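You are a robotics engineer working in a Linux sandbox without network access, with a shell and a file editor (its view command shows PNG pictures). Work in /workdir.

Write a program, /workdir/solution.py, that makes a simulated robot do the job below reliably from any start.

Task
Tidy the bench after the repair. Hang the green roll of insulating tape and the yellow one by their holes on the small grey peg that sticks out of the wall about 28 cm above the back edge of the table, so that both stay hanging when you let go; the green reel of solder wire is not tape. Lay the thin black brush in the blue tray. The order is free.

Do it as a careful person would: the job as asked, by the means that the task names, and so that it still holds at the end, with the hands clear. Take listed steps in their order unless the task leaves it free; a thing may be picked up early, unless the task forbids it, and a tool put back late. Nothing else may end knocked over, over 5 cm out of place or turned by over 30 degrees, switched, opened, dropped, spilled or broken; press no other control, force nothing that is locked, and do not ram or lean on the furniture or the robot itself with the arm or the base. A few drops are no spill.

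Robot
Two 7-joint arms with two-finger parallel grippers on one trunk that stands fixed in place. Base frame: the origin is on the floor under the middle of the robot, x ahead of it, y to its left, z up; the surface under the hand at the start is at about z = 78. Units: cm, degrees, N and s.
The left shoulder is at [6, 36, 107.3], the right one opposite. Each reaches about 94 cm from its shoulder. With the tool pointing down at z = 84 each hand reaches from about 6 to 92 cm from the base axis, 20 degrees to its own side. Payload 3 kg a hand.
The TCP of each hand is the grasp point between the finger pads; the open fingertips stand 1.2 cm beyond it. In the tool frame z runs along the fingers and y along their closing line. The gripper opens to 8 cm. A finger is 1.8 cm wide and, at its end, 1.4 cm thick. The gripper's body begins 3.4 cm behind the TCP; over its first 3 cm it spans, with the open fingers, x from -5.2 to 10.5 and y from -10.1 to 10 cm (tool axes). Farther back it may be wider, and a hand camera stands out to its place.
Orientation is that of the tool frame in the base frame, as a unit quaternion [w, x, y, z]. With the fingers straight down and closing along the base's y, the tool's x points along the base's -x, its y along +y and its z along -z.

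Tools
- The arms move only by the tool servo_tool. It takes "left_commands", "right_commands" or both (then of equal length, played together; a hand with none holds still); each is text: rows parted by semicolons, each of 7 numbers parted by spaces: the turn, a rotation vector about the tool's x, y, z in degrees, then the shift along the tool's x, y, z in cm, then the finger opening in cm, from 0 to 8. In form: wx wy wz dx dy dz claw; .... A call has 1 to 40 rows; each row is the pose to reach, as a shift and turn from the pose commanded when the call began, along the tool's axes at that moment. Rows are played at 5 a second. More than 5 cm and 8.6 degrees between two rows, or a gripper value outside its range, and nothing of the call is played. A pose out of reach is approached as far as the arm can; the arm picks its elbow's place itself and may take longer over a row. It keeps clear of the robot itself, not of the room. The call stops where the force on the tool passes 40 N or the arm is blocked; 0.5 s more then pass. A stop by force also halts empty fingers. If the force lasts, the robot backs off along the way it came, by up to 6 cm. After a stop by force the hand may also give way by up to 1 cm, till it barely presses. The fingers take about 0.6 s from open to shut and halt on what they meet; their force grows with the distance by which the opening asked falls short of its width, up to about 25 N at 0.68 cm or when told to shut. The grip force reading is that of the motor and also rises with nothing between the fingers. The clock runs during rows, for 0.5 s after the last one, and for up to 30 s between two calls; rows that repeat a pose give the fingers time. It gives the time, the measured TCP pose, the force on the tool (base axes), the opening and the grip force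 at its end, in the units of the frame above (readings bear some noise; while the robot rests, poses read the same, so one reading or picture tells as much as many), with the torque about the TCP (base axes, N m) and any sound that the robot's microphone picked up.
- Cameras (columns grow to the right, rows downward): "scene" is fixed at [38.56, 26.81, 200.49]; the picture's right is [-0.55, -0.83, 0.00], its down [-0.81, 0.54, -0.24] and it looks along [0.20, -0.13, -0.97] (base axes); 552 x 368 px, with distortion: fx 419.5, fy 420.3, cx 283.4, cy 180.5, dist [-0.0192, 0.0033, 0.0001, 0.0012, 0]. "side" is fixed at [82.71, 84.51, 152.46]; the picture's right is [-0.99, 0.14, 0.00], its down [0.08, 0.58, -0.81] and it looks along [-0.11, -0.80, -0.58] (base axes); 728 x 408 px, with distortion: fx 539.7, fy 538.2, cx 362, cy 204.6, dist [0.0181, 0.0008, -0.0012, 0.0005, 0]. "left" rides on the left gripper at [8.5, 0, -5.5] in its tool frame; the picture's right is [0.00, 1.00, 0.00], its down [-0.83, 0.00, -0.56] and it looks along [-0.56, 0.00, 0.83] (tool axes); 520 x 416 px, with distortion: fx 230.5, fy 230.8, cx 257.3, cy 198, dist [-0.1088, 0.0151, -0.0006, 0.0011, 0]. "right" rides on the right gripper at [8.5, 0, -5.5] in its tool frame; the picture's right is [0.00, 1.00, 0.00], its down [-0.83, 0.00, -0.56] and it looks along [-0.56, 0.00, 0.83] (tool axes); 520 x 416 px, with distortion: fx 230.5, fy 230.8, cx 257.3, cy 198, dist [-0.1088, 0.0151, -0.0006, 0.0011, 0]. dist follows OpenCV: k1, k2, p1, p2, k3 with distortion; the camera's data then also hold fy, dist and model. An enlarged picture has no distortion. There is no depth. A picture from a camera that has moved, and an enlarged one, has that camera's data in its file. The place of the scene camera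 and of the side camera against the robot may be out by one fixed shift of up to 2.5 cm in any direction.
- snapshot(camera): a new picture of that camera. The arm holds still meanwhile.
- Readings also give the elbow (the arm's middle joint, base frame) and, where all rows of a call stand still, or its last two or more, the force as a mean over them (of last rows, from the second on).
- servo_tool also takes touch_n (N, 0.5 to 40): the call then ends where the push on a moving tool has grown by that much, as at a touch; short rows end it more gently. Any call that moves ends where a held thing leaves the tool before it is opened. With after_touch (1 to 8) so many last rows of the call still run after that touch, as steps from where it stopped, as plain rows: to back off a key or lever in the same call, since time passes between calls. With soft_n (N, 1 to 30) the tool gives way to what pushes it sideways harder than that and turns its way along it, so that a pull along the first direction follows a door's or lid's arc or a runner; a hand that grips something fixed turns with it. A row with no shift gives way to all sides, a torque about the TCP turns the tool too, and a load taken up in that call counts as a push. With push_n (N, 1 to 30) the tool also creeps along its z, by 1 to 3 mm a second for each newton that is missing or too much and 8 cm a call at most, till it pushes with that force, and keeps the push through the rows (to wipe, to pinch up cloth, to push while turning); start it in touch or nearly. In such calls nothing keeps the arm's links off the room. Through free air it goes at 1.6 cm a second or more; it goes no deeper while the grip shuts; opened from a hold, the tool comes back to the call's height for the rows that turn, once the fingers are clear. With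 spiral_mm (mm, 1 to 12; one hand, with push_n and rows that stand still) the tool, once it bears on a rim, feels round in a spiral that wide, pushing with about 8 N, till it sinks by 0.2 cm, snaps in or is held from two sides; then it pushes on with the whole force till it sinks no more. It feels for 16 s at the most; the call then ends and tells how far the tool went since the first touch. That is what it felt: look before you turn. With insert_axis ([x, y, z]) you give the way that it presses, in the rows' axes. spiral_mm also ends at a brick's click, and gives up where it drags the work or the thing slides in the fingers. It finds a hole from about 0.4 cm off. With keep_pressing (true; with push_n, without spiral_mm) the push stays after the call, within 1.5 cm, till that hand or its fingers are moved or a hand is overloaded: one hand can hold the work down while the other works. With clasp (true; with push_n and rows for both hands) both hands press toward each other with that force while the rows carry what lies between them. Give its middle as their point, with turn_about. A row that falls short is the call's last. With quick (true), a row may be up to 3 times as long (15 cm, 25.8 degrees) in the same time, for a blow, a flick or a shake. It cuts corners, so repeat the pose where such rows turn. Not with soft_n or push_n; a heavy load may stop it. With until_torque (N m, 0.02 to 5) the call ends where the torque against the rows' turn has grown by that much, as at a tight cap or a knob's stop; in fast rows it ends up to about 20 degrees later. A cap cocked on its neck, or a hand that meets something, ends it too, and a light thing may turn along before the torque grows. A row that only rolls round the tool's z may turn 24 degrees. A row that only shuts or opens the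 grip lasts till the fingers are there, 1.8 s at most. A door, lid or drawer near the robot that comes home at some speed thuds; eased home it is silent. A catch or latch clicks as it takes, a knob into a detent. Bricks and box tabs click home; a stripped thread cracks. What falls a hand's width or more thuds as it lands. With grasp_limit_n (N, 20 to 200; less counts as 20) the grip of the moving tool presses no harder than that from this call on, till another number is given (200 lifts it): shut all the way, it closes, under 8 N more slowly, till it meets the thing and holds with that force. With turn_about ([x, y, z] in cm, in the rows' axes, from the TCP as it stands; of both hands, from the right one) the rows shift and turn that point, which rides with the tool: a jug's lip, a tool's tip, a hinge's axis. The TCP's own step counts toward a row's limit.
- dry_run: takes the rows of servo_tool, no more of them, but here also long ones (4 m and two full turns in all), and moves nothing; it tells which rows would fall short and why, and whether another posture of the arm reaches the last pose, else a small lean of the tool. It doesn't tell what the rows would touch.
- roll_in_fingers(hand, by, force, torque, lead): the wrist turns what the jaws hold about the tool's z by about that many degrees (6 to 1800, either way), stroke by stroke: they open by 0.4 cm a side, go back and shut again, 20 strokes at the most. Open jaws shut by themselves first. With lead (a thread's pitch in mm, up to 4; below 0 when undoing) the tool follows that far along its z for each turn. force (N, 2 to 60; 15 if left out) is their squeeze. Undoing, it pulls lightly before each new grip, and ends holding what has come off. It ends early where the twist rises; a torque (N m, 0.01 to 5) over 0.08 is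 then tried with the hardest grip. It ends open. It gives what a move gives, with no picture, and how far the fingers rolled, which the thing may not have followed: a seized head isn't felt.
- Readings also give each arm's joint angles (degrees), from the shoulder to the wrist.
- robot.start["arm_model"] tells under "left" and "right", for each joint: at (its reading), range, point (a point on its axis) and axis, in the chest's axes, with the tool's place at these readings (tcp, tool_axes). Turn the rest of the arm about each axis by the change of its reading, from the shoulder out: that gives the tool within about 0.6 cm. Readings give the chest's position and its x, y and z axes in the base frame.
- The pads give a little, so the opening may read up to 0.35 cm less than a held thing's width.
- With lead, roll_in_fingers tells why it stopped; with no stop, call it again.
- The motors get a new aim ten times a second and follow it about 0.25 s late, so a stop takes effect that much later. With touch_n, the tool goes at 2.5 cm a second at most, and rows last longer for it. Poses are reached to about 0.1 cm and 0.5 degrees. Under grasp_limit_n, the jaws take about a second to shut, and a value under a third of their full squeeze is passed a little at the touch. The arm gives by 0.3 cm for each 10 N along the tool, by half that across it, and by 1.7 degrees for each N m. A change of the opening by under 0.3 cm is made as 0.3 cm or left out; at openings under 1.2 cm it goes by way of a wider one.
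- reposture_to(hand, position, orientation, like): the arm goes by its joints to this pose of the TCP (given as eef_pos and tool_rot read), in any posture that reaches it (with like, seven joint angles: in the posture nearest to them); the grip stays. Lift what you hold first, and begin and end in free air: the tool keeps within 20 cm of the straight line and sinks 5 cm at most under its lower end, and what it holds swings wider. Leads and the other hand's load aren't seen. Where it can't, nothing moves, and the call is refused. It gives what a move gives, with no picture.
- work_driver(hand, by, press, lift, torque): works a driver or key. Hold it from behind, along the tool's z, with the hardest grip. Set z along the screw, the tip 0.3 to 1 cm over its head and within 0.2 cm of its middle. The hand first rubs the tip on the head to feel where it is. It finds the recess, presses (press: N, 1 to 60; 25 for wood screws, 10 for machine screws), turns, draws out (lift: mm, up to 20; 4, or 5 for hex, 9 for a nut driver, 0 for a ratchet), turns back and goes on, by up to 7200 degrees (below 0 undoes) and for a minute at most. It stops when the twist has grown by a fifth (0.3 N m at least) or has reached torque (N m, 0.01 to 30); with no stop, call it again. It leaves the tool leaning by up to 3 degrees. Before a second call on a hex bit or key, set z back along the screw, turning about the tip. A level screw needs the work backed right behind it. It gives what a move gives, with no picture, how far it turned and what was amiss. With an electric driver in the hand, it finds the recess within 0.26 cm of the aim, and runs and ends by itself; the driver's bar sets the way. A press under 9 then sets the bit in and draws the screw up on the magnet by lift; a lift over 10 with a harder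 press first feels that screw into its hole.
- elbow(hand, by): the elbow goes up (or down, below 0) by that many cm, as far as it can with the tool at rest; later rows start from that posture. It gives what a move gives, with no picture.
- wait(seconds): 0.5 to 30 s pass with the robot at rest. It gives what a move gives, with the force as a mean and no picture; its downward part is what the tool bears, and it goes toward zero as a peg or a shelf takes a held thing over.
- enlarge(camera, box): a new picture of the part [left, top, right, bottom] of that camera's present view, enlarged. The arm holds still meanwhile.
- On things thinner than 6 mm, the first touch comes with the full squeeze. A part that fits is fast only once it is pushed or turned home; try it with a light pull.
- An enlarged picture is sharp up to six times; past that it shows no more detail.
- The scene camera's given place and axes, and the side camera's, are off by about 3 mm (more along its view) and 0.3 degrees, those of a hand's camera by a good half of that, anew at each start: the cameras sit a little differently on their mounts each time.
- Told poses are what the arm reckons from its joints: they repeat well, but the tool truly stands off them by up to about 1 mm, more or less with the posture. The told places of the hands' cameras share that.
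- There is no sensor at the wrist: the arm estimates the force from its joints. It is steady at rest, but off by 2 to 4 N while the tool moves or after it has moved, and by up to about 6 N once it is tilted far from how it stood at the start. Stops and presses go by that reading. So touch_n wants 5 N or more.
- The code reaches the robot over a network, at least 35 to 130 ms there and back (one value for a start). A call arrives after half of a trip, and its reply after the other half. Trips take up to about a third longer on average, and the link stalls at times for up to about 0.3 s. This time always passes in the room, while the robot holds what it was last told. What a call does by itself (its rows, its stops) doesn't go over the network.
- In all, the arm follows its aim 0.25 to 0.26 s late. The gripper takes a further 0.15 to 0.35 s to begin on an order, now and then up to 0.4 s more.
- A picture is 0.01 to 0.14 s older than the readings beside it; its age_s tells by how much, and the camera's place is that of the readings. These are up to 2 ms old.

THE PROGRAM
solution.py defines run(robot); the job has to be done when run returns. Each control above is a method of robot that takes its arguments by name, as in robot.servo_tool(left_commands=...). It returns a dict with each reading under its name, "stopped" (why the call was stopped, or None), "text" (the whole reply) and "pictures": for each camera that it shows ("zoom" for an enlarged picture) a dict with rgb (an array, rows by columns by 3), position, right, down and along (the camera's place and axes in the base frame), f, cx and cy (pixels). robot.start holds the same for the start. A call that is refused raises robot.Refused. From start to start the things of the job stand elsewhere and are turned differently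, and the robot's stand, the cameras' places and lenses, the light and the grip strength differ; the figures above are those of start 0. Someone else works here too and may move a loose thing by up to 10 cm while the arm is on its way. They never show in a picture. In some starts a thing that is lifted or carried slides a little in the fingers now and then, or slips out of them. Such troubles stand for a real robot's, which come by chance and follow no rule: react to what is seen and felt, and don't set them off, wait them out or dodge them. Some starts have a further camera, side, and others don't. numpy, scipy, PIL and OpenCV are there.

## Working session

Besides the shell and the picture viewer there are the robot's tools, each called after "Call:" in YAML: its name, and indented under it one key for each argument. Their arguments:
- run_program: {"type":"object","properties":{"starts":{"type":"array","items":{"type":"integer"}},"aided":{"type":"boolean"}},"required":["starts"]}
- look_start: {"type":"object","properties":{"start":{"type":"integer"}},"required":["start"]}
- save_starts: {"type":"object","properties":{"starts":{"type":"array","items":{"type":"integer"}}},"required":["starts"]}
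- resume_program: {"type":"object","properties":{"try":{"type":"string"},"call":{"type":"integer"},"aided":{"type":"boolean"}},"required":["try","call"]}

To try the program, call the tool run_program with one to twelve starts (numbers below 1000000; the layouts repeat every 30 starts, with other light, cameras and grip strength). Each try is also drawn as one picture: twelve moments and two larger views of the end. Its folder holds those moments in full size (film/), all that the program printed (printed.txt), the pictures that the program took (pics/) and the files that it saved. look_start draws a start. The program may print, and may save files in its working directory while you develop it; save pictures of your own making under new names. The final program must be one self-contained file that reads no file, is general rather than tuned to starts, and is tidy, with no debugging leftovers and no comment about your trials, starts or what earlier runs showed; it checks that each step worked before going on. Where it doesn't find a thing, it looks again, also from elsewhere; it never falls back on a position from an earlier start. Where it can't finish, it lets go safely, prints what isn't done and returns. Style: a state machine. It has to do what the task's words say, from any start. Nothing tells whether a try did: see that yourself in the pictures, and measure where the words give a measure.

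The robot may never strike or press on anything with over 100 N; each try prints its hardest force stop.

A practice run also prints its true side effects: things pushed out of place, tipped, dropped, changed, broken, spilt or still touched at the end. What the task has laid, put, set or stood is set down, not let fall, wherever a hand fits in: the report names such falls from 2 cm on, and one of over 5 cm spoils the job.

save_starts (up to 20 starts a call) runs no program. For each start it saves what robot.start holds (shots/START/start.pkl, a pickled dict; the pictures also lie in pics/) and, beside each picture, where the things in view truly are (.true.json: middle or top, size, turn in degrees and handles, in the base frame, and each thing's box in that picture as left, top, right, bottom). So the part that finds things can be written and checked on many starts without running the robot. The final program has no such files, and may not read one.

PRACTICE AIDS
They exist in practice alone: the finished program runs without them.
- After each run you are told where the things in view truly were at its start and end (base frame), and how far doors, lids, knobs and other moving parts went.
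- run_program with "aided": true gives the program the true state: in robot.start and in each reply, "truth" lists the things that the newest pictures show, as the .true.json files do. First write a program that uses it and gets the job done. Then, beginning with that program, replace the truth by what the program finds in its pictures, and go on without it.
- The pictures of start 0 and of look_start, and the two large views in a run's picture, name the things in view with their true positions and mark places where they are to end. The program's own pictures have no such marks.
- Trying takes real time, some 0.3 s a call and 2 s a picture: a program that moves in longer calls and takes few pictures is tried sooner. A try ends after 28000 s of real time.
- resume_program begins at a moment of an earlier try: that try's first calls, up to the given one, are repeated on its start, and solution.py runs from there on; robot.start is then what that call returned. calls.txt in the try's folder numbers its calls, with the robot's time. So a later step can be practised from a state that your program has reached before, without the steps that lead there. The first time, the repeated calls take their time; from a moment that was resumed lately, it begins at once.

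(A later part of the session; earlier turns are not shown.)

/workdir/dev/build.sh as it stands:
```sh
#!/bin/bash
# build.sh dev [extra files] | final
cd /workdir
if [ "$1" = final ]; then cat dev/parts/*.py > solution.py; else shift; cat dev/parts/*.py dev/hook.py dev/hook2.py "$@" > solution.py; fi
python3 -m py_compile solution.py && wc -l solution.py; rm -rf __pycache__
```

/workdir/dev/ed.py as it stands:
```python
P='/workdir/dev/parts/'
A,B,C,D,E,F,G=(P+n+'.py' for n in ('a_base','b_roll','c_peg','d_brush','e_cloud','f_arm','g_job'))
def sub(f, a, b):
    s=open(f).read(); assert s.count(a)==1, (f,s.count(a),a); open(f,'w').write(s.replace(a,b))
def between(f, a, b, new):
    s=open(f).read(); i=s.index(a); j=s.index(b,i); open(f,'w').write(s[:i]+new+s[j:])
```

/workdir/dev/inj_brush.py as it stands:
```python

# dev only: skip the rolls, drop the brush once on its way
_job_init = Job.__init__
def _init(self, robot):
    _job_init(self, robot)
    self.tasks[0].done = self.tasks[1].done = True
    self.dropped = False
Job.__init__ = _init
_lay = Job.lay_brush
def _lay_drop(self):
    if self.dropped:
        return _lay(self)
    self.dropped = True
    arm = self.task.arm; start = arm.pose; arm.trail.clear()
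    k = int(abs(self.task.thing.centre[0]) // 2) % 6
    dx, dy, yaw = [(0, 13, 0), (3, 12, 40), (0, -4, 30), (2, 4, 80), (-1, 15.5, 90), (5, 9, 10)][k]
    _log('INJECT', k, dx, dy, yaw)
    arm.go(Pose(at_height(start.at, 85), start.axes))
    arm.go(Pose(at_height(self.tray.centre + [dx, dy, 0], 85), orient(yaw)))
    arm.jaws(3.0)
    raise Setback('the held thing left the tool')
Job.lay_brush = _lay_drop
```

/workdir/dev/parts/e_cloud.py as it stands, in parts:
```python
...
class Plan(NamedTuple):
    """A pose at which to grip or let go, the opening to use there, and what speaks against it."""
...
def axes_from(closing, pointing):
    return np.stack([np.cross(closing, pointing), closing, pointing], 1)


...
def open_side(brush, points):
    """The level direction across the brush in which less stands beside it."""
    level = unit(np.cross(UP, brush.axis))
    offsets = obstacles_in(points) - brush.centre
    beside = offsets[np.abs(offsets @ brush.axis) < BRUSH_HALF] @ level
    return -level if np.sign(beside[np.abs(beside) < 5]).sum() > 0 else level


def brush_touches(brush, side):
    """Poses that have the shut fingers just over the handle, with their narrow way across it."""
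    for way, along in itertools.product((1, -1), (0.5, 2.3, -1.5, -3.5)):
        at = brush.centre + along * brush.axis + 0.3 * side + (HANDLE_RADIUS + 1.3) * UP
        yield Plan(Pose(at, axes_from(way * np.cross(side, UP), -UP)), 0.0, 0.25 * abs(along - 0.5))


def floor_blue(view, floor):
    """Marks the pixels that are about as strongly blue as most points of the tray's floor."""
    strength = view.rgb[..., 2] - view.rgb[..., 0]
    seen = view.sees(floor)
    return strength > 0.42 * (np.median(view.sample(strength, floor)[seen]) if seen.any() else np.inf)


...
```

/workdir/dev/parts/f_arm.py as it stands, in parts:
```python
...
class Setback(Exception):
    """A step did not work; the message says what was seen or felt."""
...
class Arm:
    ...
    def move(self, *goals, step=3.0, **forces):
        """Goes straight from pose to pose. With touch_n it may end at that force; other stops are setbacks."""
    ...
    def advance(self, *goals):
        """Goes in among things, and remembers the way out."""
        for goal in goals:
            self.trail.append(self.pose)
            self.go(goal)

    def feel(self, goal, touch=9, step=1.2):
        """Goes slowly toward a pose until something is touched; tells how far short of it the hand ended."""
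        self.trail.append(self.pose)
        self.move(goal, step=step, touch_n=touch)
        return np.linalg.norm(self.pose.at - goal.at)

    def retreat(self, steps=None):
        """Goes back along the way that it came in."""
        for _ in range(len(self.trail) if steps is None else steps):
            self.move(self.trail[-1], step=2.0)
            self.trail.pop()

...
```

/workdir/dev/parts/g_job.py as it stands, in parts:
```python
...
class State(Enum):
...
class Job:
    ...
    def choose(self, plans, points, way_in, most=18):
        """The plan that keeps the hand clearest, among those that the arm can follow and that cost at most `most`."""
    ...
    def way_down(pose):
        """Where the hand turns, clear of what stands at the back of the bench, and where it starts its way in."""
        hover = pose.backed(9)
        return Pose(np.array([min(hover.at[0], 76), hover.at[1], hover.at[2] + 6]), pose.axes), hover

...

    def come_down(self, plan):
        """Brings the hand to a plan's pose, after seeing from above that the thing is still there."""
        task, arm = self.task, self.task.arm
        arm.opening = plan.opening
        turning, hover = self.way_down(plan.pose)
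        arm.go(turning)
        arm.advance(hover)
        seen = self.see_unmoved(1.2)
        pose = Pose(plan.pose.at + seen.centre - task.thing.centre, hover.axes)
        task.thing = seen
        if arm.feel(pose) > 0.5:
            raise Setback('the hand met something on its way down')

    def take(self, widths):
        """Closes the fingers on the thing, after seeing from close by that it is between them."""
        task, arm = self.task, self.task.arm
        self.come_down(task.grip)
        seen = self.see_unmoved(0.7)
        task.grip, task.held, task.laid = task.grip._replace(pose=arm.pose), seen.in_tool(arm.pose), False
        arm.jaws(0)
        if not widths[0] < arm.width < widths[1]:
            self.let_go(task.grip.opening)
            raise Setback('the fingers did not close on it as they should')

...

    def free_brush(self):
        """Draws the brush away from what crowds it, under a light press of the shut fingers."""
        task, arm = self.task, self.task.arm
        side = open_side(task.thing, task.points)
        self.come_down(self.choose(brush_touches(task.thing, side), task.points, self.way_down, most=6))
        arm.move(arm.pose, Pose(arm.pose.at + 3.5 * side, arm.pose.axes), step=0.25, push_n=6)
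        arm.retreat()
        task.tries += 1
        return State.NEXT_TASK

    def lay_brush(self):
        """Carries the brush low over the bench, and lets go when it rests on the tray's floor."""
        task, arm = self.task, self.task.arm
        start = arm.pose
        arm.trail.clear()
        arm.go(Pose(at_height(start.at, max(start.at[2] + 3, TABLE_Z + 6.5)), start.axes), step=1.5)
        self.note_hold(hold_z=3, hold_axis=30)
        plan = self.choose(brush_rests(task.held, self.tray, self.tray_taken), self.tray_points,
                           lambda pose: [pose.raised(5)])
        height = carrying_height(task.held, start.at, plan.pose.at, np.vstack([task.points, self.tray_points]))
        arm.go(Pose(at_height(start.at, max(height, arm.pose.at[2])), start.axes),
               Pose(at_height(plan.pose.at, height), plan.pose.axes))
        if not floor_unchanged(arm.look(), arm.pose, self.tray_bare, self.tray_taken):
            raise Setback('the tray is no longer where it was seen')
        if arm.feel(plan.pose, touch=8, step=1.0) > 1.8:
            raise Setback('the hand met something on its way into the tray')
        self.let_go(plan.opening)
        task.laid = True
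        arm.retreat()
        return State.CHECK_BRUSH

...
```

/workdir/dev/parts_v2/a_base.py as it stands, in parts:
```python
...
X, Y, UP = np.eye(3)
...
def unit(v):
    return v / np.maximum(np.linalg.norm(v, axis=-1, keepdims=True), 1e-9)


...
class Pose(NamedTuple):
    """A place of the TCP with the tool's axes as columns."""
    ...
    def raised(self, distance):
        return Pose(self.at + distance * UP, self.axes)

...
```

Call:
run_program:
  starts: [10,40]
  aided: true

```text
start 10: the program ran to its end; ended at 165 s after 128 calls; force stops 0; side effects: none; picture: runs/016_start10/film.png
truly, at the start (base frame, cm): insulating tape middle [74.2, 19.7, 78.9], turned 89.0 degrees; tape peg top [101.0, 25.0, 106.5], turned -90.0 degrees; insulating tape middle [66.5, 16.0, 78.9], turned -90.0 degrees; anti-static brush middle [30.3, -2.9, 78.7], turned -41.0 degrees; parts tray top [32.0, -37.0, 78.3], turned 0.0 degrees; yellow and red screwdriver middle [58.8, -9.3, 80.8], turned -75.0 degrees; remote number zero key middle [52.5, -11.4, 79.7], slid to -0.0 (shut 0.0, open 0.1); remote number eight key middle [53.6, -11.2, 79.7], slid to -0.0 (shut 0.0, open 0.1); remote list key middle [52.3, -9.8, 79.7], slid to -0.0 (shut 0.0, open 0.1); remote last key middle [52.7, -13.0, 79.7], slid to -0.0 (shut 0.0, open 0.1); remote number seven key middle [53.4, -9.7, 79.7], slid to -0.0 (shut 0.0, open 0.1); remote number nine key middle [53.8, -12.8, 79.7], slid to -0.0 (shut 0.0, open 0.1); remote number five key middle [54.7, -11.1, 79.7], slid to -0.0 (shut 0.0, open 0.1); remote number four key middle [54.6, -9.5, 79.7], slid to -0.0 (shut 0.0, open 0.1); remote number six key middle [54.9, -12.7, 79.7], slid to -0.0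 (shut 0.0, open 0.1); remote number two key middle [55.9, -11.0, 79.7], slid to -0.0 (shut 0.0, open 0.1)
truly, at the end (base frame, cm): insulating tape middle [74.2, 19.7, 78.9], turned 89.0 degrees; tape peg top [101.0, 25.0, 106.5], turned -90.0 degrees; insulating tape middle [66.5, 16.0, 78.9], turned -90.0 degrees; anti-static brush middle [32.2, -34.8, 79.1], turned -150.0 degrees; parts tray top [31.5, -37.5, 78.3], turned 0.0 degrees; ultrasonic bath lid middle [57.6, 65.0, 90.1], turned to -0.0 degrees (shut 0.0, open 105.0); heating plate middle [56.0, 33.5, 81.5], turned -90.0 degrees; charger start key middle [47.3, -46.3, 79.7], slid to -0.0 (shut 0.0, open 0.2); battery charger middle [53.5, -43.5, 79.9], turned -90.0 degrees; heating plate dial middle [48.6, 27.3, 81.1], turned to 0.0 degrees (shut 0.0, open 270.0); spare phone battery middle [50.0, -34.4, 78.2], turned -88.0 degrees; green circuit board middle [49.5, 50.5, 78.1], turned -10.0 degrees; ultrasonic bath start key middle [52.0, 60.2, 81.5], slid to -0.0 (shut 0.0, open 0.2); soldering iron middle [62.4, -58.5, 82.1], turned 90.0 degrees; polishing sponge middle [33.0, 45.0, 78.9]; soldering iron lead middle [58.8, -52.6, 78.8]
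truly, parts that move: remote number zero key slides from 0 (shut) to 1 (open) mm: -0 at the start, -0 to -0 on the way, -0 at the end; remote number eight key slides from 0 (shut) to 1 (open) mm: -0 at the start, -0 to -0 on the way, -0 at the end; remote list key slides from 0 (shut) to 1 (open) mm: -0 at the start, -0 to -0 on the way, -0 at the end; remote last key slides from 0 (shut) to 1 (open) mm: -0 at the start, -0 to -0 on the way, -0 at the end; remote number seven key slides from 0 (shut) to 1 (open) mm: -0 at the start, -0 to -0 on the way, -0 at the end; remote number nine key slides from 0 (shut) to 1 (open) mm: -0 at the start, -0 to -0 on the way, -0 at the end; remote number five key slides from 0 (shut) to 1 (open) mm: -0 at the start, -0 to -0 on the way, -0 at the end; remote number four key slides from 0 (shut) to 1 (open) mm: -0 at the start, -0 to -0 on the way, -0 at the end
Setback with the brush: it is not seen to lie where it did.
Setback with the brush: the held thing left the tool.

start 40: the program ran to its end; ended at 173 s after 127 calls; force stops 0; side effects: none; picture: runs/016_start40/film.png
truly, at the start (base frame, cm): insulating tape middle [74.2, 19.7, 78.9], turned 89.0 degrees; tape peg top [101.0, 25.0, 106.5], turned -90.0 degrees; insulating tape middle [66.5, 16.0, 78.9], turned -90.0 degrees; anti-static brush middle [30.3, -2.9, 78.7], turned -41.0 degrees; parts tray top [32.0, -37.0, 78.3], turned 0.0 degrees; yellow and red screwdriver middle [58.8, -9.3, 80.8], turned -75.0 degrees; remote exit key middle [61.5, -12.2, 79.7], slid to -0.0 (shut 0.0, open 0.1); remote play key middle [64.2, -11.8, 79.7], slid to -0.0 (shut 0.0, open 0.1); remote right arrow key middle [62.8, -11.4, 79.7],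 slid to -0.0 (shut 0.0, open 0.1); remote channel down key middle [58.5, -12.2, 79.7], slid to -0.0 (shut 0.0, open 0.1); remote down arrow key middle [61.6, -10.5, 79.7], slid to -0.0 (shut 0.0, open 0.1); remote ok key middle [62.6, -10.4, 79.7], slid to -0.0 (shut 0.0, open 0.1); remote up arrow key middle [63.7, -10.3, 79.7], slid to -0.0 (shut 0.0, open 0.1); remote text key middle [57.3, -12.4, 79.7], slid to -0.0 (shut 0.0, open 0.1); remote left arrow key middle [62.5, -9.3, 79.7], slid to -0.0 (shut 0.0, open 0.1); remote number three key middle [56.0, -12.6, 79.7], slid to -0.0 (shut 0.0, open 0.1)
truly, at the end (base frame, cm): insulating tape middle [74.2, 19.7, 78.9], turned 89.0 degrees; tape peg top [101.0, 25.0, 106.5], turned -90.0 degrees; insulating tape middle [66.5, 16.0, 78.9], turned -90.0 degrees; anti-static brush middle [37.2, -35.1, 79.1], turned -89.0 degrees; parts tray top [32.0, -37.0, 78.3], turned 0.0 degrees; ultrasonic bath lid middle [57.6, 65.0, 90.1], turned to -0.0 degrees (shut 0.0, open 105.0); heating plate middle [56.0, 33.5, 81.5], turned -90.0 degrees; charger start key middle [47.3, -46.3, 79.7], slid to -0.0 (shut 0.0, open 0.2); battery charger middle [53.5, -43.5, 79.9], turned -90.0 degrees; heating plate dial middle [48.6, 27.3, 81.1], turned to 0.0 degrees (shut 0.0, open 270.0); spare phone battery middle [50.0, -34.4, 78.2], turned -88.0 degrees; green circuit board middle [49.5, 50.5, 78.1], turned -10.0 degrees; ultrasonic bath start key middle [52.0, 60.2, 81.5], slid to -0.0 (shut 0.0, open 0.2); soldering iron middle [62.4, -58.5, 82.1], turned 90.0 degrees; polishing sponge middle [33.0, 45.0, 78.9]; soldering iron lead middle [58.8, -52.6, 78.8]
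truly, parts that move: remote exit key slides from 0 (shut) to 1 (open) mm: -0 at the start, -0 to -0 on the way, -0 at the end; remote play key slides from 0 (shut) to 1 (open) mm: -0 at the start, -0 to -0 on the way, -0 at the end; remote right arrow key slides from 0 (shut) to 1 (open) mm: -0 at the start, -0 to -0 on the way, -0 at the end; remote channel down key slides from 0 (shut) to 1 (open) mm: -0 at the start, -0 to -0 on the way, -0 at the end; remote down arrow key slides from 0 (shut) to 1 (open) mm: -0 at the start, -0 to -0 on the way, -0 at the end; remote ok key slides from 0 (shut) to 1 (open) mm: -0 at the start, -0 to -0 on the way, -0 at the end; remote up arrow key slides from 0 (shut) to 1 (open) mm: -0 at the start, -0 to -0 on the way, -0 at the end; remote text key slides from 0 (shut) to 1 (open) mm: -0 at the start, -0 to -0 on the way, -0 at the end
Setback with the brush: it is not seen to lie where it did.
Setback with the brush: the held thing left the tool.
```

```bash
cd /workdir; for r in 016_start10 016_start40; do echo == $r; sed -n '/INJECT/,$p' runs/$r/log.txt | grep -E "STATE|found|plan|see |SETBACK|stopped|truth.*anti" | cut -c1-170; done
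```

```text
== 016_start10
      truth anti[26.8, -8.0, 84.3]/-46/0
      truth anti[35.1, -24.8, 84.3]/-140/0 part[32.0, -37.0, 80.0]/0/0
      truth anti[36.5, -26.7, 80.8]/-160/11
!! SETBACK LAY_BRUSH the held thing left the tool
STATE recover the brush
STATE next_task the brush
STATE find_tray the brush
STATE find_brush the brush
   found [ 36.36 -26.9   80.64] [-0.92 -0.33 -0.23] 0.96
STATE grip_brush the brush
   plan [ 42.19 -24.8   82.69] yaw 20 z [ 0.21  0.08 -0.97] 3.6 cost 2.81
   see [ 36.23 -26.91  80.64] [-0.92 -0.33 -0.23] 0.33 tool [6.69 0.02 9.59]
   see [ 36.27 -26.85  80.7 ] [-0.92 -0.33 -0.23] 0.3 tool [6.45 0.03 0.58]
      truth anti[36.1, -27.0, 80.9]/-159/12 part[31.5, -37.5, 78.3]/0/None part[31.5, -37.5, 80.0]/0/0
STATE lay_brush the brush
      truth anti[36.2, -26.9, 83.9]/-159/12
      truth anti[36.2, -27.0, 83.8]/-160/12
   see [ 36.42 -26.96  83.68] [-0.91 -0.33 -0.24] 0.26 tool [ 6.44 -0.14  0.58]
      truth anti[36.1, -26.8, 83.9]/-160/12
   plan [ 37.85 -31.45  79.65] yaw 30 z [ 0.  0. -1.] 1.9 cost 0.77
      truth anti[31.9, -34.7, 84.6]/-150/1
      truth anti[32.2, -34.8, 79.3]/-150/1
      truth anti[32.2, -34.8, 79.1]/-150/0
STATE check_brush the brush
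STATE next_task the brush
STATE finish the brush
== 016_start40
      truth anti[31.9, 3.5, 84.3]/-38/0
      truth anti[34.3, -32.4, 84.2]/-100/0 part[32.0, -37.0, 80.0]/0/0
      truth anti[33.7, -32.3, 79.3]/-100/2
!! SETBACK LAY_BRUSH the held thing left the tool
STATE recover the brush
STATE next_task the brush
STATE find_tray the brush
STATE find_brush the brush
   found [ 33.84 -32.66  79.64] [-0.18 -0.98  0.03] 0.9
STATE grip_brush the brush
   plan [ 33.76 -33.14  80.26] yaw 80 z [-0.   -0.03 -1.  ] 3.6 cost 0.71
   see [ 33.78 -32.45  79.64] [-0.18 -0.98  0.03] 0.92 tool [-0.77  0.07  9.59]
   see [ 33.78 -32.37  79.71] [-0.18 -0.98  0.03] 0.87 tool [-0.67  0.02  0.57]
      truth anti[33.8, -32.4, 79.3]/-100/2
STATE lay_brush the brush
      truth anti[33.8, -32.3, 83.6]/-100/2
   see [ 33.83 -32.35  83.88] [-0.18 -0.98  0.02] 0.92 tool [-0.64 -0.03  0.62]
      truth anti[33.8, -32.4, 83.5]/-100/2
   plan [ 37.33 -35.86  79.65] yaw 91 z [ 0.  0. -1.] 1.9 cost 0.67
      truth anti[37.3, -35.3, 84.3]/-89/1
      truth anti[37.3, -35.3, 84.2]/-89/1
  #119 servo r 158.9 [37.42, -35.79, 80.01] w 0.93 [-127, -8, 139, 168, 41, 8, -120] F [0.1, 0.5, -0.2] stopped in row 6 (right hand): the force on the tool changed by as
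      truth anti[37.3, -35.1, 79.1]/-89/0
      truth anti[37.2, -35.1, 79.1]/-89/0
STATE check_brush the brush
STATE next_task the brush
STATE finish the brush
```

```bash
cd /workdir; sed -e 's/k = int.*/k = int(round(self.tray.centre[1] \/ -5)) % 3/' -e 's/dx, dy, yaw = .*/dx, dy, yaw = [(0, 14.3, 0), (1, 14.1, 2), (-2, 14.7, -3)][k]/' dev/inj_brush.py > dev/inj_wall.py; dev/build.sh dev dev/inj_wall.py
```

```text
1526 solution.py
```

Call:
run_program:
  starts: [10,9,16]
  aided: true

```text
start 10: the program ran to its end; ended at 339 s after 253 calls; force stops 0; side effects: none; picture: runs/017_start10/film.png
truly, at the start (base frame, cm): insulating tape middle [74.2, 19.7, 78.9], turned 89.0 degrees; tape peg top [101.0, 25.0, 106.5], turned -90.0 degrees; insulating tape middle [66.5, 16.0, 78.9], turned -90.0 degrees; anti-static brush middle [30.3, -2.9, 78.7], turned -41.0 degrees; parts tray top [32.0, -37.0, 78.3], turned 0.0 degrees; yellow and red screwdriver middle [58.8, -9.3, 80.8], turned -75.0 degrees; remote number zero key middle [52.5, -11.4, 79.7], slid to -0.0 (shut 0.0, open 0.1); remote number eight key middle [53.6, -11.2, 79.7], slid to -0.0 (shut 0.0, open 0.1); remote list key middle [52.3, -9.8, 79.7], slid to -0.0 (shut 0.0, open 0.1); remote last key middle [52.7, -13.0, 79.7], slid to -0.0 (shut 0.0, open 0.1); remote number seven key middle [53.4, -9.7, 79.7], slid to -0.0 (shut 0.0, open 0.1); remote number nine key middle [53.8, -12.8, 79.7], slid to -0.0 (shut 0.0, open 0.1); remote number five key middle [54.7, -11.1, 79.7], slid to -0.0 (shut 0.0, open 0.1); remote number four key middle [54.6, -9.5, 79.7], slid to -0.0 (shut 0.0, open 0.1); remote number six key middle [54.9, -12.7, 79.7], slid to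 -0.0 (shut 0.0, open 0.1); remote number two key middle [55.9, -11.0, 79.7], slid to -0.0 (shut 0.0, open 0.1)
truly, at the end (base frame, cm): insulating tape middle [74.2, 19.7, 78.9], turned 89.0 degrees; tape peg top [101.0, 25.0, 106.5], turned -90.0 degrees; insulating tape middle [66.5, 16.0, 78.9], turned -90.0 degrees; anti-static brush middle [36.3, -36.6, 79.0], turned 90.0 degrees; parts tray top [32.0, -37.0, 78.3], turned 0.0 degrees; ultrasonic bath lid middle [57.6, 65.0, 90.1], turned to -0.0 degrees (shut 0.0, open 105.0); heating plate middle [56.0, 33.5, 81.5], turned -90.0 degrees; charger start key middle [47.3, -46.3, 79.7], slid to -0.0 (shut 0.0, open 0.2); battery charger middle [53.5, -43.5, 79.9], turned -90.0 degrees; heating plate dial middle [48.6, 27.3, 81.1], turned to 0.0 degrees (shut 0.0, open 270.0); spare phone battery middle [50.0, -34.4, 78.2], turned -88.0 degrees; green circuit board middle [49.5, 50.5, 78.1], turned -10.0 degrees; ultrasonic bath start key middle [52.0, 60.2, 81.5], slid to -0.0 (shut 0.0, open 0.2); soldering iron middle [62.4, -58.5, 82.1], turned 90.0 degrees; polishing sponge middle [33.0, 45.0, 78.9]; soldering iron lead middle [58.8, -52.6, 78.8]
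truly, parts that move: remote number zero key slides from 0 (shut) to 1 (open) mm: -0 at the start, -0 to -0 on the way, -0 at the end; remote number eight key slides from 0 (shut) to 1 (open) mm: -0 at the start, -0 to -0 on the way, -0 at the end; remote list key slides from 0 (shut) to 1 (open) mm: -0 at the start, -0 to -0 on the way, -0 at the end; remote last key slides from 0 (shut) to 1 (open) mm: -0 at the start, -0 to -0 on the way, -0 at the end; remote number seven key slides from 0 (shut) to 1 (open) mm: -0 at the start, -0 to -0 on the way, -0 at the end; remote number nine key slides from 0 (shut) to 1 (open) mm: -0 at the start, -0 to -0 on the way, -0 at the end; remote number five key slides from 0 (shut) to 1 (open) mm: -0 at the start, -0 to -0 on the way, -0 at the end; remote number four key slides from 0 (shut) to 1 (open) mm: -0 at the start, -0 to -0 on the way, -0 at the end
Setback with the brush: it is not seen to lie where it did.
Setback with the brush: the held thing left the tool.
Setback with the brush: it is not seen to lie where it did.

start 9: the program ran to its end; ended at 150 s after 117 calls; force stops 1, the hardest at 68 N; side effects: none; picture: runs/017_start9/film.png
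truly, at the start (base frame, cm): insulating tape middle [74.5, 21.5, 78.9], turned -90.0 degrees; tape peg top [101.0, 30.0, 106.5], turned -90.0 degrees; insulating tape middle [66.5, 21.0, 78.9], turned -90.0 degrees; anti-static brush middle [32.8, 7.1, 78.7], turned -23.0 degrees; parts tray top [32.0, -32.0, 78.3], turned 0.0 degrees; heating plate middle [56.0, 38.5, 81.5], turned -90.0 degrees; yellow and red screwdriver middle [58.8, -4.3, 80.8], turned -75.0 degrees; heating plate dial middle [48.6, 32.3, 81.1], turned to 0.0 degrees (shut 0.0, open 270.0); cell tester slider middle [52.3, 24.4, 80.7], slid to -0.0 (shut 0.0, open 0.4); remote channel down key middle [58.5, -7.2, 79.7], slid to -0.0 (shut 0.0, open 0.1); remote text key middle [57.3, -7.4, 79.7], slid to -0.0 (shut 0.0, open 0.1); remote number three key middle [56.0, -7.6, 79.7], slid to -0.0 (shut 0.0, open 0.1); remote number six key middle [54.9, -7.7, 79.7], slid to -0.0 (shut 0.0, open 0.1); remote exit key middle [61.5, -7.2, 79.7], slid to -0.0 (shut 0.0, open 0.1); remote mute key middle [57.1, -5.8, 79.7], slid to -0.0 (shut 0.0, open 0.1); remote number two key middle [55.9, -6.0, 79.7], slid to -0.0 (shut 0.0, open 0.1)
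truly, at the end (base frame, cm): insulating tape middle [74.5, 21.5, 78.9], turned -90.0 degrees; tape peg top [101.0, 30.0, 106.5], turned -90.0 degrees; insulating tape middle [66.5, 21.0, 78.9], turned -90.0 degrees; anti-static brush middle [36.9, -31.6, 79.1], turned 90.0 degrees; parts tray top [32.0, -32.0, 78.3], turned 0.0 degrees; heating plate middle [56.0, 38.5, 81.5], turned -90.0 degrees; heating plate dial middle [48.6, 32.3, 81.1], turned to 0.0 degrees (shut 0.0, open 270.0); charger start key middle [47.3, -41.3, 79.7], slid to -0.0 (shut 0.0, open 0.2); battery charger middle [53.5, -38.5, 79.9], turned -90.0 degrees; soldering iron middle [62.4, -53.5, 82.1], turned 90.0 degrees; soldering iron lead middle [58.8, -47.6, 78.8]; ultrasonic bath lid middle [57.6, 70.0, 90.1], turned to -0.0 degrees (shut 0.0, open 105.0); cell tester slider middle [52.3, 24.4, 80.7], slid to -0.0 (shut 0.0, open 0.4); spare phone battery middle [50.0, -29.4, 78.2], turned -88.0 degrees; green circuit board middle [49.5, 55.5, 78.1], turned -10.0 degrees; spare phone battery middle [32.0, -37.0, 78.6], turned 2.0 degrees
truly, parts that move: heating plate dial turns from 0 (shut) to 270 (open) degrees: 0 at the start, 0 to 0 on the way, 0 at the end; cell tester slider slides from 0 (shut) to 4 (open) mm: -0 at the start, -0 to -0 on the way, -0 at the end; remote channel down key slides from 0 (shut) to 1 (open) mm: -0 at the start, -0 to -0 on the way, -0 at the end; remote text key slides from 0 (shut) to 1 (open) mm: -0 at the start, -0 to -0 on the way, -0 at the end; remote number three key slides from 0 (shut) to 1 (open) mm: -0 at the start, -0 to -0 on the way, -0 at the end; remote number six key slides from 0 (shut) to 1 (open) mm: -0 at the start, -0 to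 -0 on the way, -0 at the end; remote exit key slides from 0 (shut) to 1 (open) mm: -0 at the start, -0 to -0 on the way, -0 at the end; remote mute key slides from 0 (shut) to 1 (open) mm: -0 at the start, -0 to -0 on the way, -0 at the end
Setback with the brush: the held thing left the tool.
Setback with the brush: stopped in row 11 (right hand): the force on the tool passed its limit at 68 N (the readings are from after the stop).

start 16: the program ran to its end; ended at 263 s after 209 calls; force stops 3, the hardest at 63 N; side effects: none; picture: runs/017_start16/film.png
truly, at the start (base frame, cm): insulating tape middle [74.5, 16.5, 78.9], turned -90.0 degrees; tape peg top [101.0, 25.0, 106.5], turned -90.0 degrees; insulating tape middle [66.5, 16.0, 78.9], turned -90.0 degrees; anti-static brush middle [35.2, 0.8, 78.7], turned -133.0 degrees; parts tray top [32.0, -37.0, 78.3], turned 0.0 degrees; heating plate middle [56.0, 33.5, 81.5], turned -90.0 degrees; spray bottle trigger middle [92.5, 40.7, 100.5], turned to -0.0 degrees (shut 0.0, open 20.0); heating plate dial middle [48.6, 27.3, 81.1], turned to 0.0 degrees (shut 0.0, open 270.0); glue spreader middle [56.8, -26.1, 78.6], turned -88.0 degrees; yellow and red screwdriver middle [58.8, -9.3, 80.8], turned -75.0 degrees; brown leather phone sleeve middle [66.6, -24.5, 78.2], turned -102.0 degrees; press crank middle [81.5, 49.9, 90.2], turned to 0.0 degrees (shut 0.0, open 1440.0); cell tester slider middle [52.3, 19.4, 80.7], slid to -0.0 (shut 0.0, open 0.4); remote exit key middle [61.5, -12.2, 79.7], slid to -0.0 (shut 0.0, open 0.1); remote play key middle [64.2, -11.8, 79.7], slid to -0.0 (shut 0.0, open 0.1); screen glue pot middle [66.5, -35.5, 78.6], turned -90.0 degrees
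truly, at the end (base frame, cm): insulating tape middle [74.5, 16.5, 78.9], turned -90.0 degrees; tape peg top [101.0, 25.0, 106.5], turned -90.0 degrees; insulating tape middle [66.5, 16.0, 78.9], turned -90.0 degrees; anti-static brush middle [36.6, -35.3, 79.0], turned 90.0 degrees; parts tray top [32.0, -37.0, 78.3], turned 0.0 degrees; ultrasonic bath lid middle [57.6, 65.0, 90.1], turned to -0.0 degrees (shut 0.0, open 105.0); heating plate middle [56.0, 33.5, 81.5], turned -90.0 degrees; charger start key middle [47.3, -46.3, 79.7], slid to -0.0 (shut 0.0, open 0.2); battery charger middle [53.5, -43.5, 79.9], turned -90.0 degrees; heating plate dial middle [48.6, 27.3, 81.1], turned to 0.0 degrees (shut 0.0, open 270.0); spare phone battery middle [50.0, -34.4, 78.2], turned -88.0 degrees; green circuit board middle [49.5, 50.5, 78.1], turned -10.0 degrees; ultrasonic bath start key middle [52.0, 60.2, 81.5], slid to -0.0 (shut 0.0, open 0.2); soldering iron middle [62.4, -58.5, 82.1], turned 90.0 degrees; soldering iron lead middle [58.8, -52.6, 78.8]; polishing sponge middle [33.0, 45.0, 78.9]
truly, parts that move: spray bottle trigger turns from 0 (shut) to 20 (open) degrees: -0 at the start, -0 to -0 on the way, -0 at the end; heating plate dial turns from 0 (shut) to 270 (open) degrees: 0 at the start, 0 to 0 on the way, 0 at the end; press crank turns from 0 (shut) to 1440 (open) degrees: 0 at the start, 0 to 0 on the way, 0 at the end; cell tester slider slides from 0 (shut) to 4 (open) mm: -0 at the start, -0 to -0 on the way, -0 at the end; remote exit key slides from 0 (shut) to 1 (open) mm: -0 at the start, -0 to -0 on the way, -0 at the end; remote play key slides from 0 (shut) to 1 (open) mm: -0 at the start, -0 to -0 on the way, -0 at the end;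 ultrasonic bath lid turns from 0 (shut) to 105 (open) degrees: -0 at the start, -0 to -0 on the way, -0 at the end; ultrasonic bath start key slides from 0 (shut) to 2 (open) mm: -0 at the start, -0 to -0 on the way, -0 at the end
Setback with the brush: the held thing left the tool.
Setback with the brush: stopped in row 16 (right hand): the force on the tool passed its limit at 41 N (the readings are from after the stop).
Setback with the brush: there is no room within reach for the hand.
```

```bash
cd /workdir; for r in 017_start10 017_start9 017_start16; do echo == $r; sed -n '/INJECT/,$p' runs/$r/log.txt | awk '/^STATE/{s=$2} s=="free_brush"||/found|SETBACK|plan/' | cut -c1-230; done
```

```text
== 017_start10
!! SETBACK LAY_BRUSH the held thing left the tool
   found [ 33.31 -22.76  78.8 ] [-1.   -0.03  0.  ] 0.93
STATE free_brush the brush
   plan [ 32.8  -22.48  80.58] yaw 92 z [-0. -0. -1.] 0.0 cost 0.35
  #117 servo r 156.4 [32.89, -22.41, 95.59] w 0.0 [19, -36, 10, 170, 8, 45, -70] F [-1.4, 0.0, 2.3] 
  #118 servo r 157.5 [32.75, -22.53, 89.59] w 0.0 [19, -24, 11, 174, 8, 30, -70] F [-0.7, -1.1, 0.4] 
   see [ 33.85 -21.91  78.79] [-1.    0.04  0.  ] 0.05 tool [-0.61 -1.13 10.8 ]
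!! SETBACK FREE_BRUSH it is not seen to lie where it did
   found [ 33.34 -22.76  78.8 ] [-1.   -0.03  0.  ] 0.94
STATE free_brush the brush
   plan [ 36.83 -22.36  80.58] yaw 92 z [-0. -0. -1.] 0.0 cost 1.24
  #148 servo r 196.7 [36.75, -22.38, 95.54] w 0.0 [15, -28, 10, 165, 6, 42, -73] F [0.9, -0.9, 0.8] 
  #149 servo r 197.6 [36.83, -22.32, 89.58] w 0.0 [15, -16, 10, 167, 6, 29, -72] F [-0.8, 0.1, 2.1] 
   see [ 33.29 -22.05  78.77] [-1.  0.  0.] 0.35 tool [-0.35  3.5  10.82]
  #151 servo r 202.1 [36.9, -21.65, 80.63] w 0.0 [13, 6, 10, 166, -8, 9, -61] F [-0.6, 0.5, 1.3] 
  #152 servo r 205.7 [36.74, -18.17, 79.64] w 0.0 [19, 9, 9, 163, -11, 8, -53] F [-2.1, -1.3, -0.3] 
      truth anti[33.3, -21.6, 78.6]/179/90
  #153 servo r 207.5 [36.86, -22.37, 89.46] w 0.0 [14, -16, 11, 167, 7, 29, -73] F [-0.4, 0.2, -1.0] 
      truth part[32.0, -37.0, 80.0]/0/0
  #154 servo r 208.9 [36.78, -22.37, 95.63] w 0.0 [15, -27, 10, 165, 7, 43, -73] F [-0.3, -1.8, 0.7] 
   found [ 33.54 -21.35  78.8 ] [-1. -0.  0.] 0.76
STATE free_brush the brush
   plan [ 37.04 -21.04  80.58] yaw 90 z [-0. -0. -1.] 0.0 cost 1.2
  #193 servo r 257.2 [36.97, -20.94, 95.57] w 0.0 [16, -26, 12, 164, 7, 42, -70] F [-2.0, 0.1, 1.7] 
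  #194 servo r 258.2 [37.06, -20.99, 89.69] w 0.0 [15, -15, 13, 166, 6, 29, -69] F [-0.3, -0.4, 2.5] 
   see [ 33.28 -21.34  78.75] [-1.    0.01 -0.  ] 0.77 tool [ 0.32  3.83 10.92]
  #196 servo r 262.8 [36.94, -21.1, 80.49] w 0.0 [13, 6, 11, 165, -6, 9, -60] F [0.3, 1.1, 2.0] 
  #197 servo r 266.6 [37.0, -17.6, 80.27] w 0.0 [17, 8, 11, 162, -8, 10, -54] F [-0.5, -4.1, 6.5] 
      truth anti[33.4, -18.4, 78.6]/179/91
  #198 servo r 268.4 [36.89, -21.0, 89.53] w 0.0 [15, -15, 12, 166, 7, 28, -69] F [-1.0, -0.2, 1.5] 
      truth anti[33.3, -18.4, 78.6]/179/90 part[32.0, -37.0, 80.0]/0/0
  #199 servo r 269.8 [36.96, -20.89, 95.61] w 0.0 [16, -26, 11, 164, 7, 42, -70] F [0.2, 0.1, 0.8] 
   found [ 33.35 -18.05  78.8 ] [-1.    0.01  0.  ] 0.76
   plan [ 32.85 -18.05  79.4 ] yaw 0 z [-0.  0. -1.] 3.6 cost 0.11
   plan [ 36.65 -36.25  79.65] yaw -90 z [ 0.  0. -1.] 1.9 cost 0.44
== 017_start9
!! SETBACK LAY_BRUSH the held thing left the tool
   found [ 31.47 -17.48  78.8 ] [ 1.   -0.03  0.  ] 0.99
STATE free_brush the brush
   plan [ 31.98 -17.19  80.58] yaw 88 z [-0. -0. -1.] 0.0 cost 0.16
  #66 servo r 82.2 [31.99, -17.22, 95.66] w 0.0 [40, -31, -5, 168, -4, 43, -49] F [1.9, -1.2, -0.4] 
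  #67 servo r 83.3 [32.0, -17.16, 89.48] w 0.0 [40, -19, -5, 170, -4, 29, -49] F [0.3, -2.9, -1.1] 
   see [ 31.48 -16.93  78.81] [ 1.   -0.02  0.  ] 0.8 tool [-0.23  0.58 10.67]
  #69 servo r 87.7 [31.91, -16.66, 80.65] w 0.0 [42, 4, -4, 168, 3, 8, -54] F [2.5, -1.0, 0.3] 
      truth anti[35.5, -11.2, 78.7]/0/0
  #70 servo r 90.3 [31.97, -14.83, 79.24] w 0.74 [43, 8, -3, 166, 5, 6, -52] F [0.3, -1.3, -0.1] stopped in row 11 (right hand): the force on the tool passed its limit at 68 N (the readings are from after th stops so far: 1, the h
!! SETBACK FREE_BRUSH stopped in row 11 (right hand): the force on the tool passed its limit at 68 N (the readings are from after the stop)
   found [ 35.55 -11.44  78.8 ] [ 1.   -0.01 -0.  ] 0.91
   plan [ 36.05 -11.45  79.4 ] yaw -1 z [-0.  0. -1.] 3.6 cost 0.19
   plan [ 36.8  -31.05  79.65] yaw 90 z [ 0.  0. -1.] 1.9 cost 0.35
== 017_start16
!! SETBACK LAY_BRUSH the held thing left the tool
   found [ 33.41 -22.45  78.8 ] [-1.   -0.02  0.  ] 0.99
STATE free_brush the brush
   plan [ 32.9  -22.16  80.58] yaw 91 z [-0. -0. -1.] 0.0 cost 0.2
  #66 servo r 82.4 [32.89, -22.2, 95.59] w 0.0 [27, -35, 0, 170, 0, 44, -64] F [0.5, -1.1, 1.2] 
  #67 servo r 83.6 [32.94, -22.16, 89.62] w 0.0 [27, -23, 0, 173, 0, 30, -64] F [-1.2, 0.5, 0.8] 
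   see [ 33.32 -21.88  78.77] [-1. -0.  0.] 0.49 tool [-0.27 -0.36 10.86]
  #69 servo r 88.2 [32.83, -21.63, 80.66] w 0.0 [28, 2, 0, 172, 0, 6, -62] F [-0.4, -0.4, 1.0] stopped in row 8 (right hand): the force on the tool passed its limit at 63 N (the readings are from after the stops so far: 1, the har
  #70 servo r 91.8 [32.76, -18.61, 79.24] w 0.0 [31, 7, 1, 169, -2, 4, -57] F [-2.0, -1.7, -0.2] stopped in row 16 (right hand): the force on the tool passed its limit at 41 N (the readings are from after th stops so far: 2, the h
      truth anti[33.3, -21.7, 78.6]/-180/90
!! SETBACK FREE_BRUSH stopped in row 16 (right hand): the force on the tool passed its limit at 41 N (the readings are from after the stop)
   found [ 33.56 -21.23  78.8 ] [-1.   -0.04  0.  ] 0.78
STATE free_brush the brush
!! SETBACK FREE_BRUSH there is no room within reach for the hand
   found [ 33.56 -21.2   78.8 ] [-1.   -0.03  0.  ] 0.77
STATE free_brush the brush
   plan [ 37.05 -20.78  80.58] yaw 92 z [-0. -0. -1.] 0.0 cost 1.2
  #149 servo r 185.4 [36.96, -20.73, 95.58] w 0.0 [28, -25, -2, 164, -2, 42, -64] F [-1.9, -0.6, 1.0]  stops so far: 2, the hardest at 63 N
  #150 servo r 186.6 [37.13, -20.78, 89.58] w 0.0 [28, -14, -2, 166, -1, 29, -65] F [-1.7, 0.6, -0.2]  stops so far: 2, the hardest at 63 N
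   see [ 33.04 -21.24  78.82] [-1.   -0.02  0.  ] 0.74 tool [ 0.32  4.07 10.77]
  #152 servo r 191.0 [36.89, -20.77, 80.53] w 0.0 [28, 6, -2, 165, 1, 9, -67] F [-1.1, -0.5, 0.2]  stops so far: 2, the hardest at 63 N
  #153 servo r 194.8 [36.8, -17.32, 80.31] w 0.0 [32, 8, 0, 162, 0, 10, -61] F [-0.5, -5.0, 9.1]  stops so far: 2, the hardest at 63 N
      truth anti[33.3, -18.3, 78.6]/-180/91
  #154 servo r 196.3 [37.03, -20.85, 89.3] w 0.0 [28, -14, -2, 166, 0, 28, -66] F [0.4, -0.2, -2.2]  stops so far: 2, the hardest at 63 N
      truth anti[33.3, -18.3, 78.6]/-180/90 part[32.0, -37.0, 80.0]/0/0
  #155 servo r 197.7 [36.93, -20.7, 95.57] w 0.0 [28, -25, -1, 164, -1, 42, -65] F [0.8, -1.2, -1.3]  stops so far: 2, the hardest at 63 N
   found [ 33.29 -17.78  78.8 ] [-1.   -0.02  0.  ] 0.77
   plan [ 32.79 -17.79  79.4 ] yaw 1 z [-0. -0. -1.] 3.6 cost 0.1
   plan [ 36.8  -34.8   79.65] yaw -90 z [ 0.  0. -1.] 1.9 cost 0.43
```

```bash
cd /workdir; cat > /tmp/e.py <<'EOF'
exec(open('/workdir/dev/ed.py').read())
old=open('/workdir/dev/parts_v2/g_job.py').read()
i=old.index('    def take(self, widths):'); j=old.index('        task.grip, task.held, task.laid =')
between(G, '    def come_down(self, plan):', '        task.grip, task.held, task.laid =', old[i:j])
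between(G, '    def free_brush(self):', '    def lay_brush(self):', '''    def free_brush(self):
        """Draws the brush away from what crowds it, under a light press of the shut fingers."""
        task, arm = self.task, self.task.arm
        side = open_side(task.thing, task.points)
        plan = self.choose(brush_touches(task.thing), task.points, self.way_down, most=6)
        arm.opening = plan.opening
        arm.advance(*self.way_down(plan.pose))
        if arm.feel(plan.pose.raised(1.2)) > 0.5:
            raise Setback('the hand met something on its way down')
        arm.feel(plan.pose, touch=6, step=0.1)
        pressed = arm.pose.raised(-0.15)
        arm.move(pressed, Pose(pressed.at + 3.5 * side, pressed.axes), step=0.4)
        arm.retreat()
        task.tries += 1
        return State.NEXT_TASK

''')
between(E, 'def brush_touches(', 'def floor_blue(', '''def brush_touches(brush):
    """Poses that have the tips of the shut fingers in the handle's middle, with their narrow way across it."""
    for way, along in itertools.product((1, -1), (0.5, 2.3, -1.5, -3.5)):
        pose = Pose(brush.centre + along * brush.axis + UP, axes_from(way * unit(brush.axis * [1, 1, 0]), -UP))
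        yield Plan(pose, 0.0, 0.25 * abs(along - 0.5))


''')
EOF
python3 /tmp/e.py; dev/build.sh dev dev/inj_wall.py
```

```text
1528 solution.py
```

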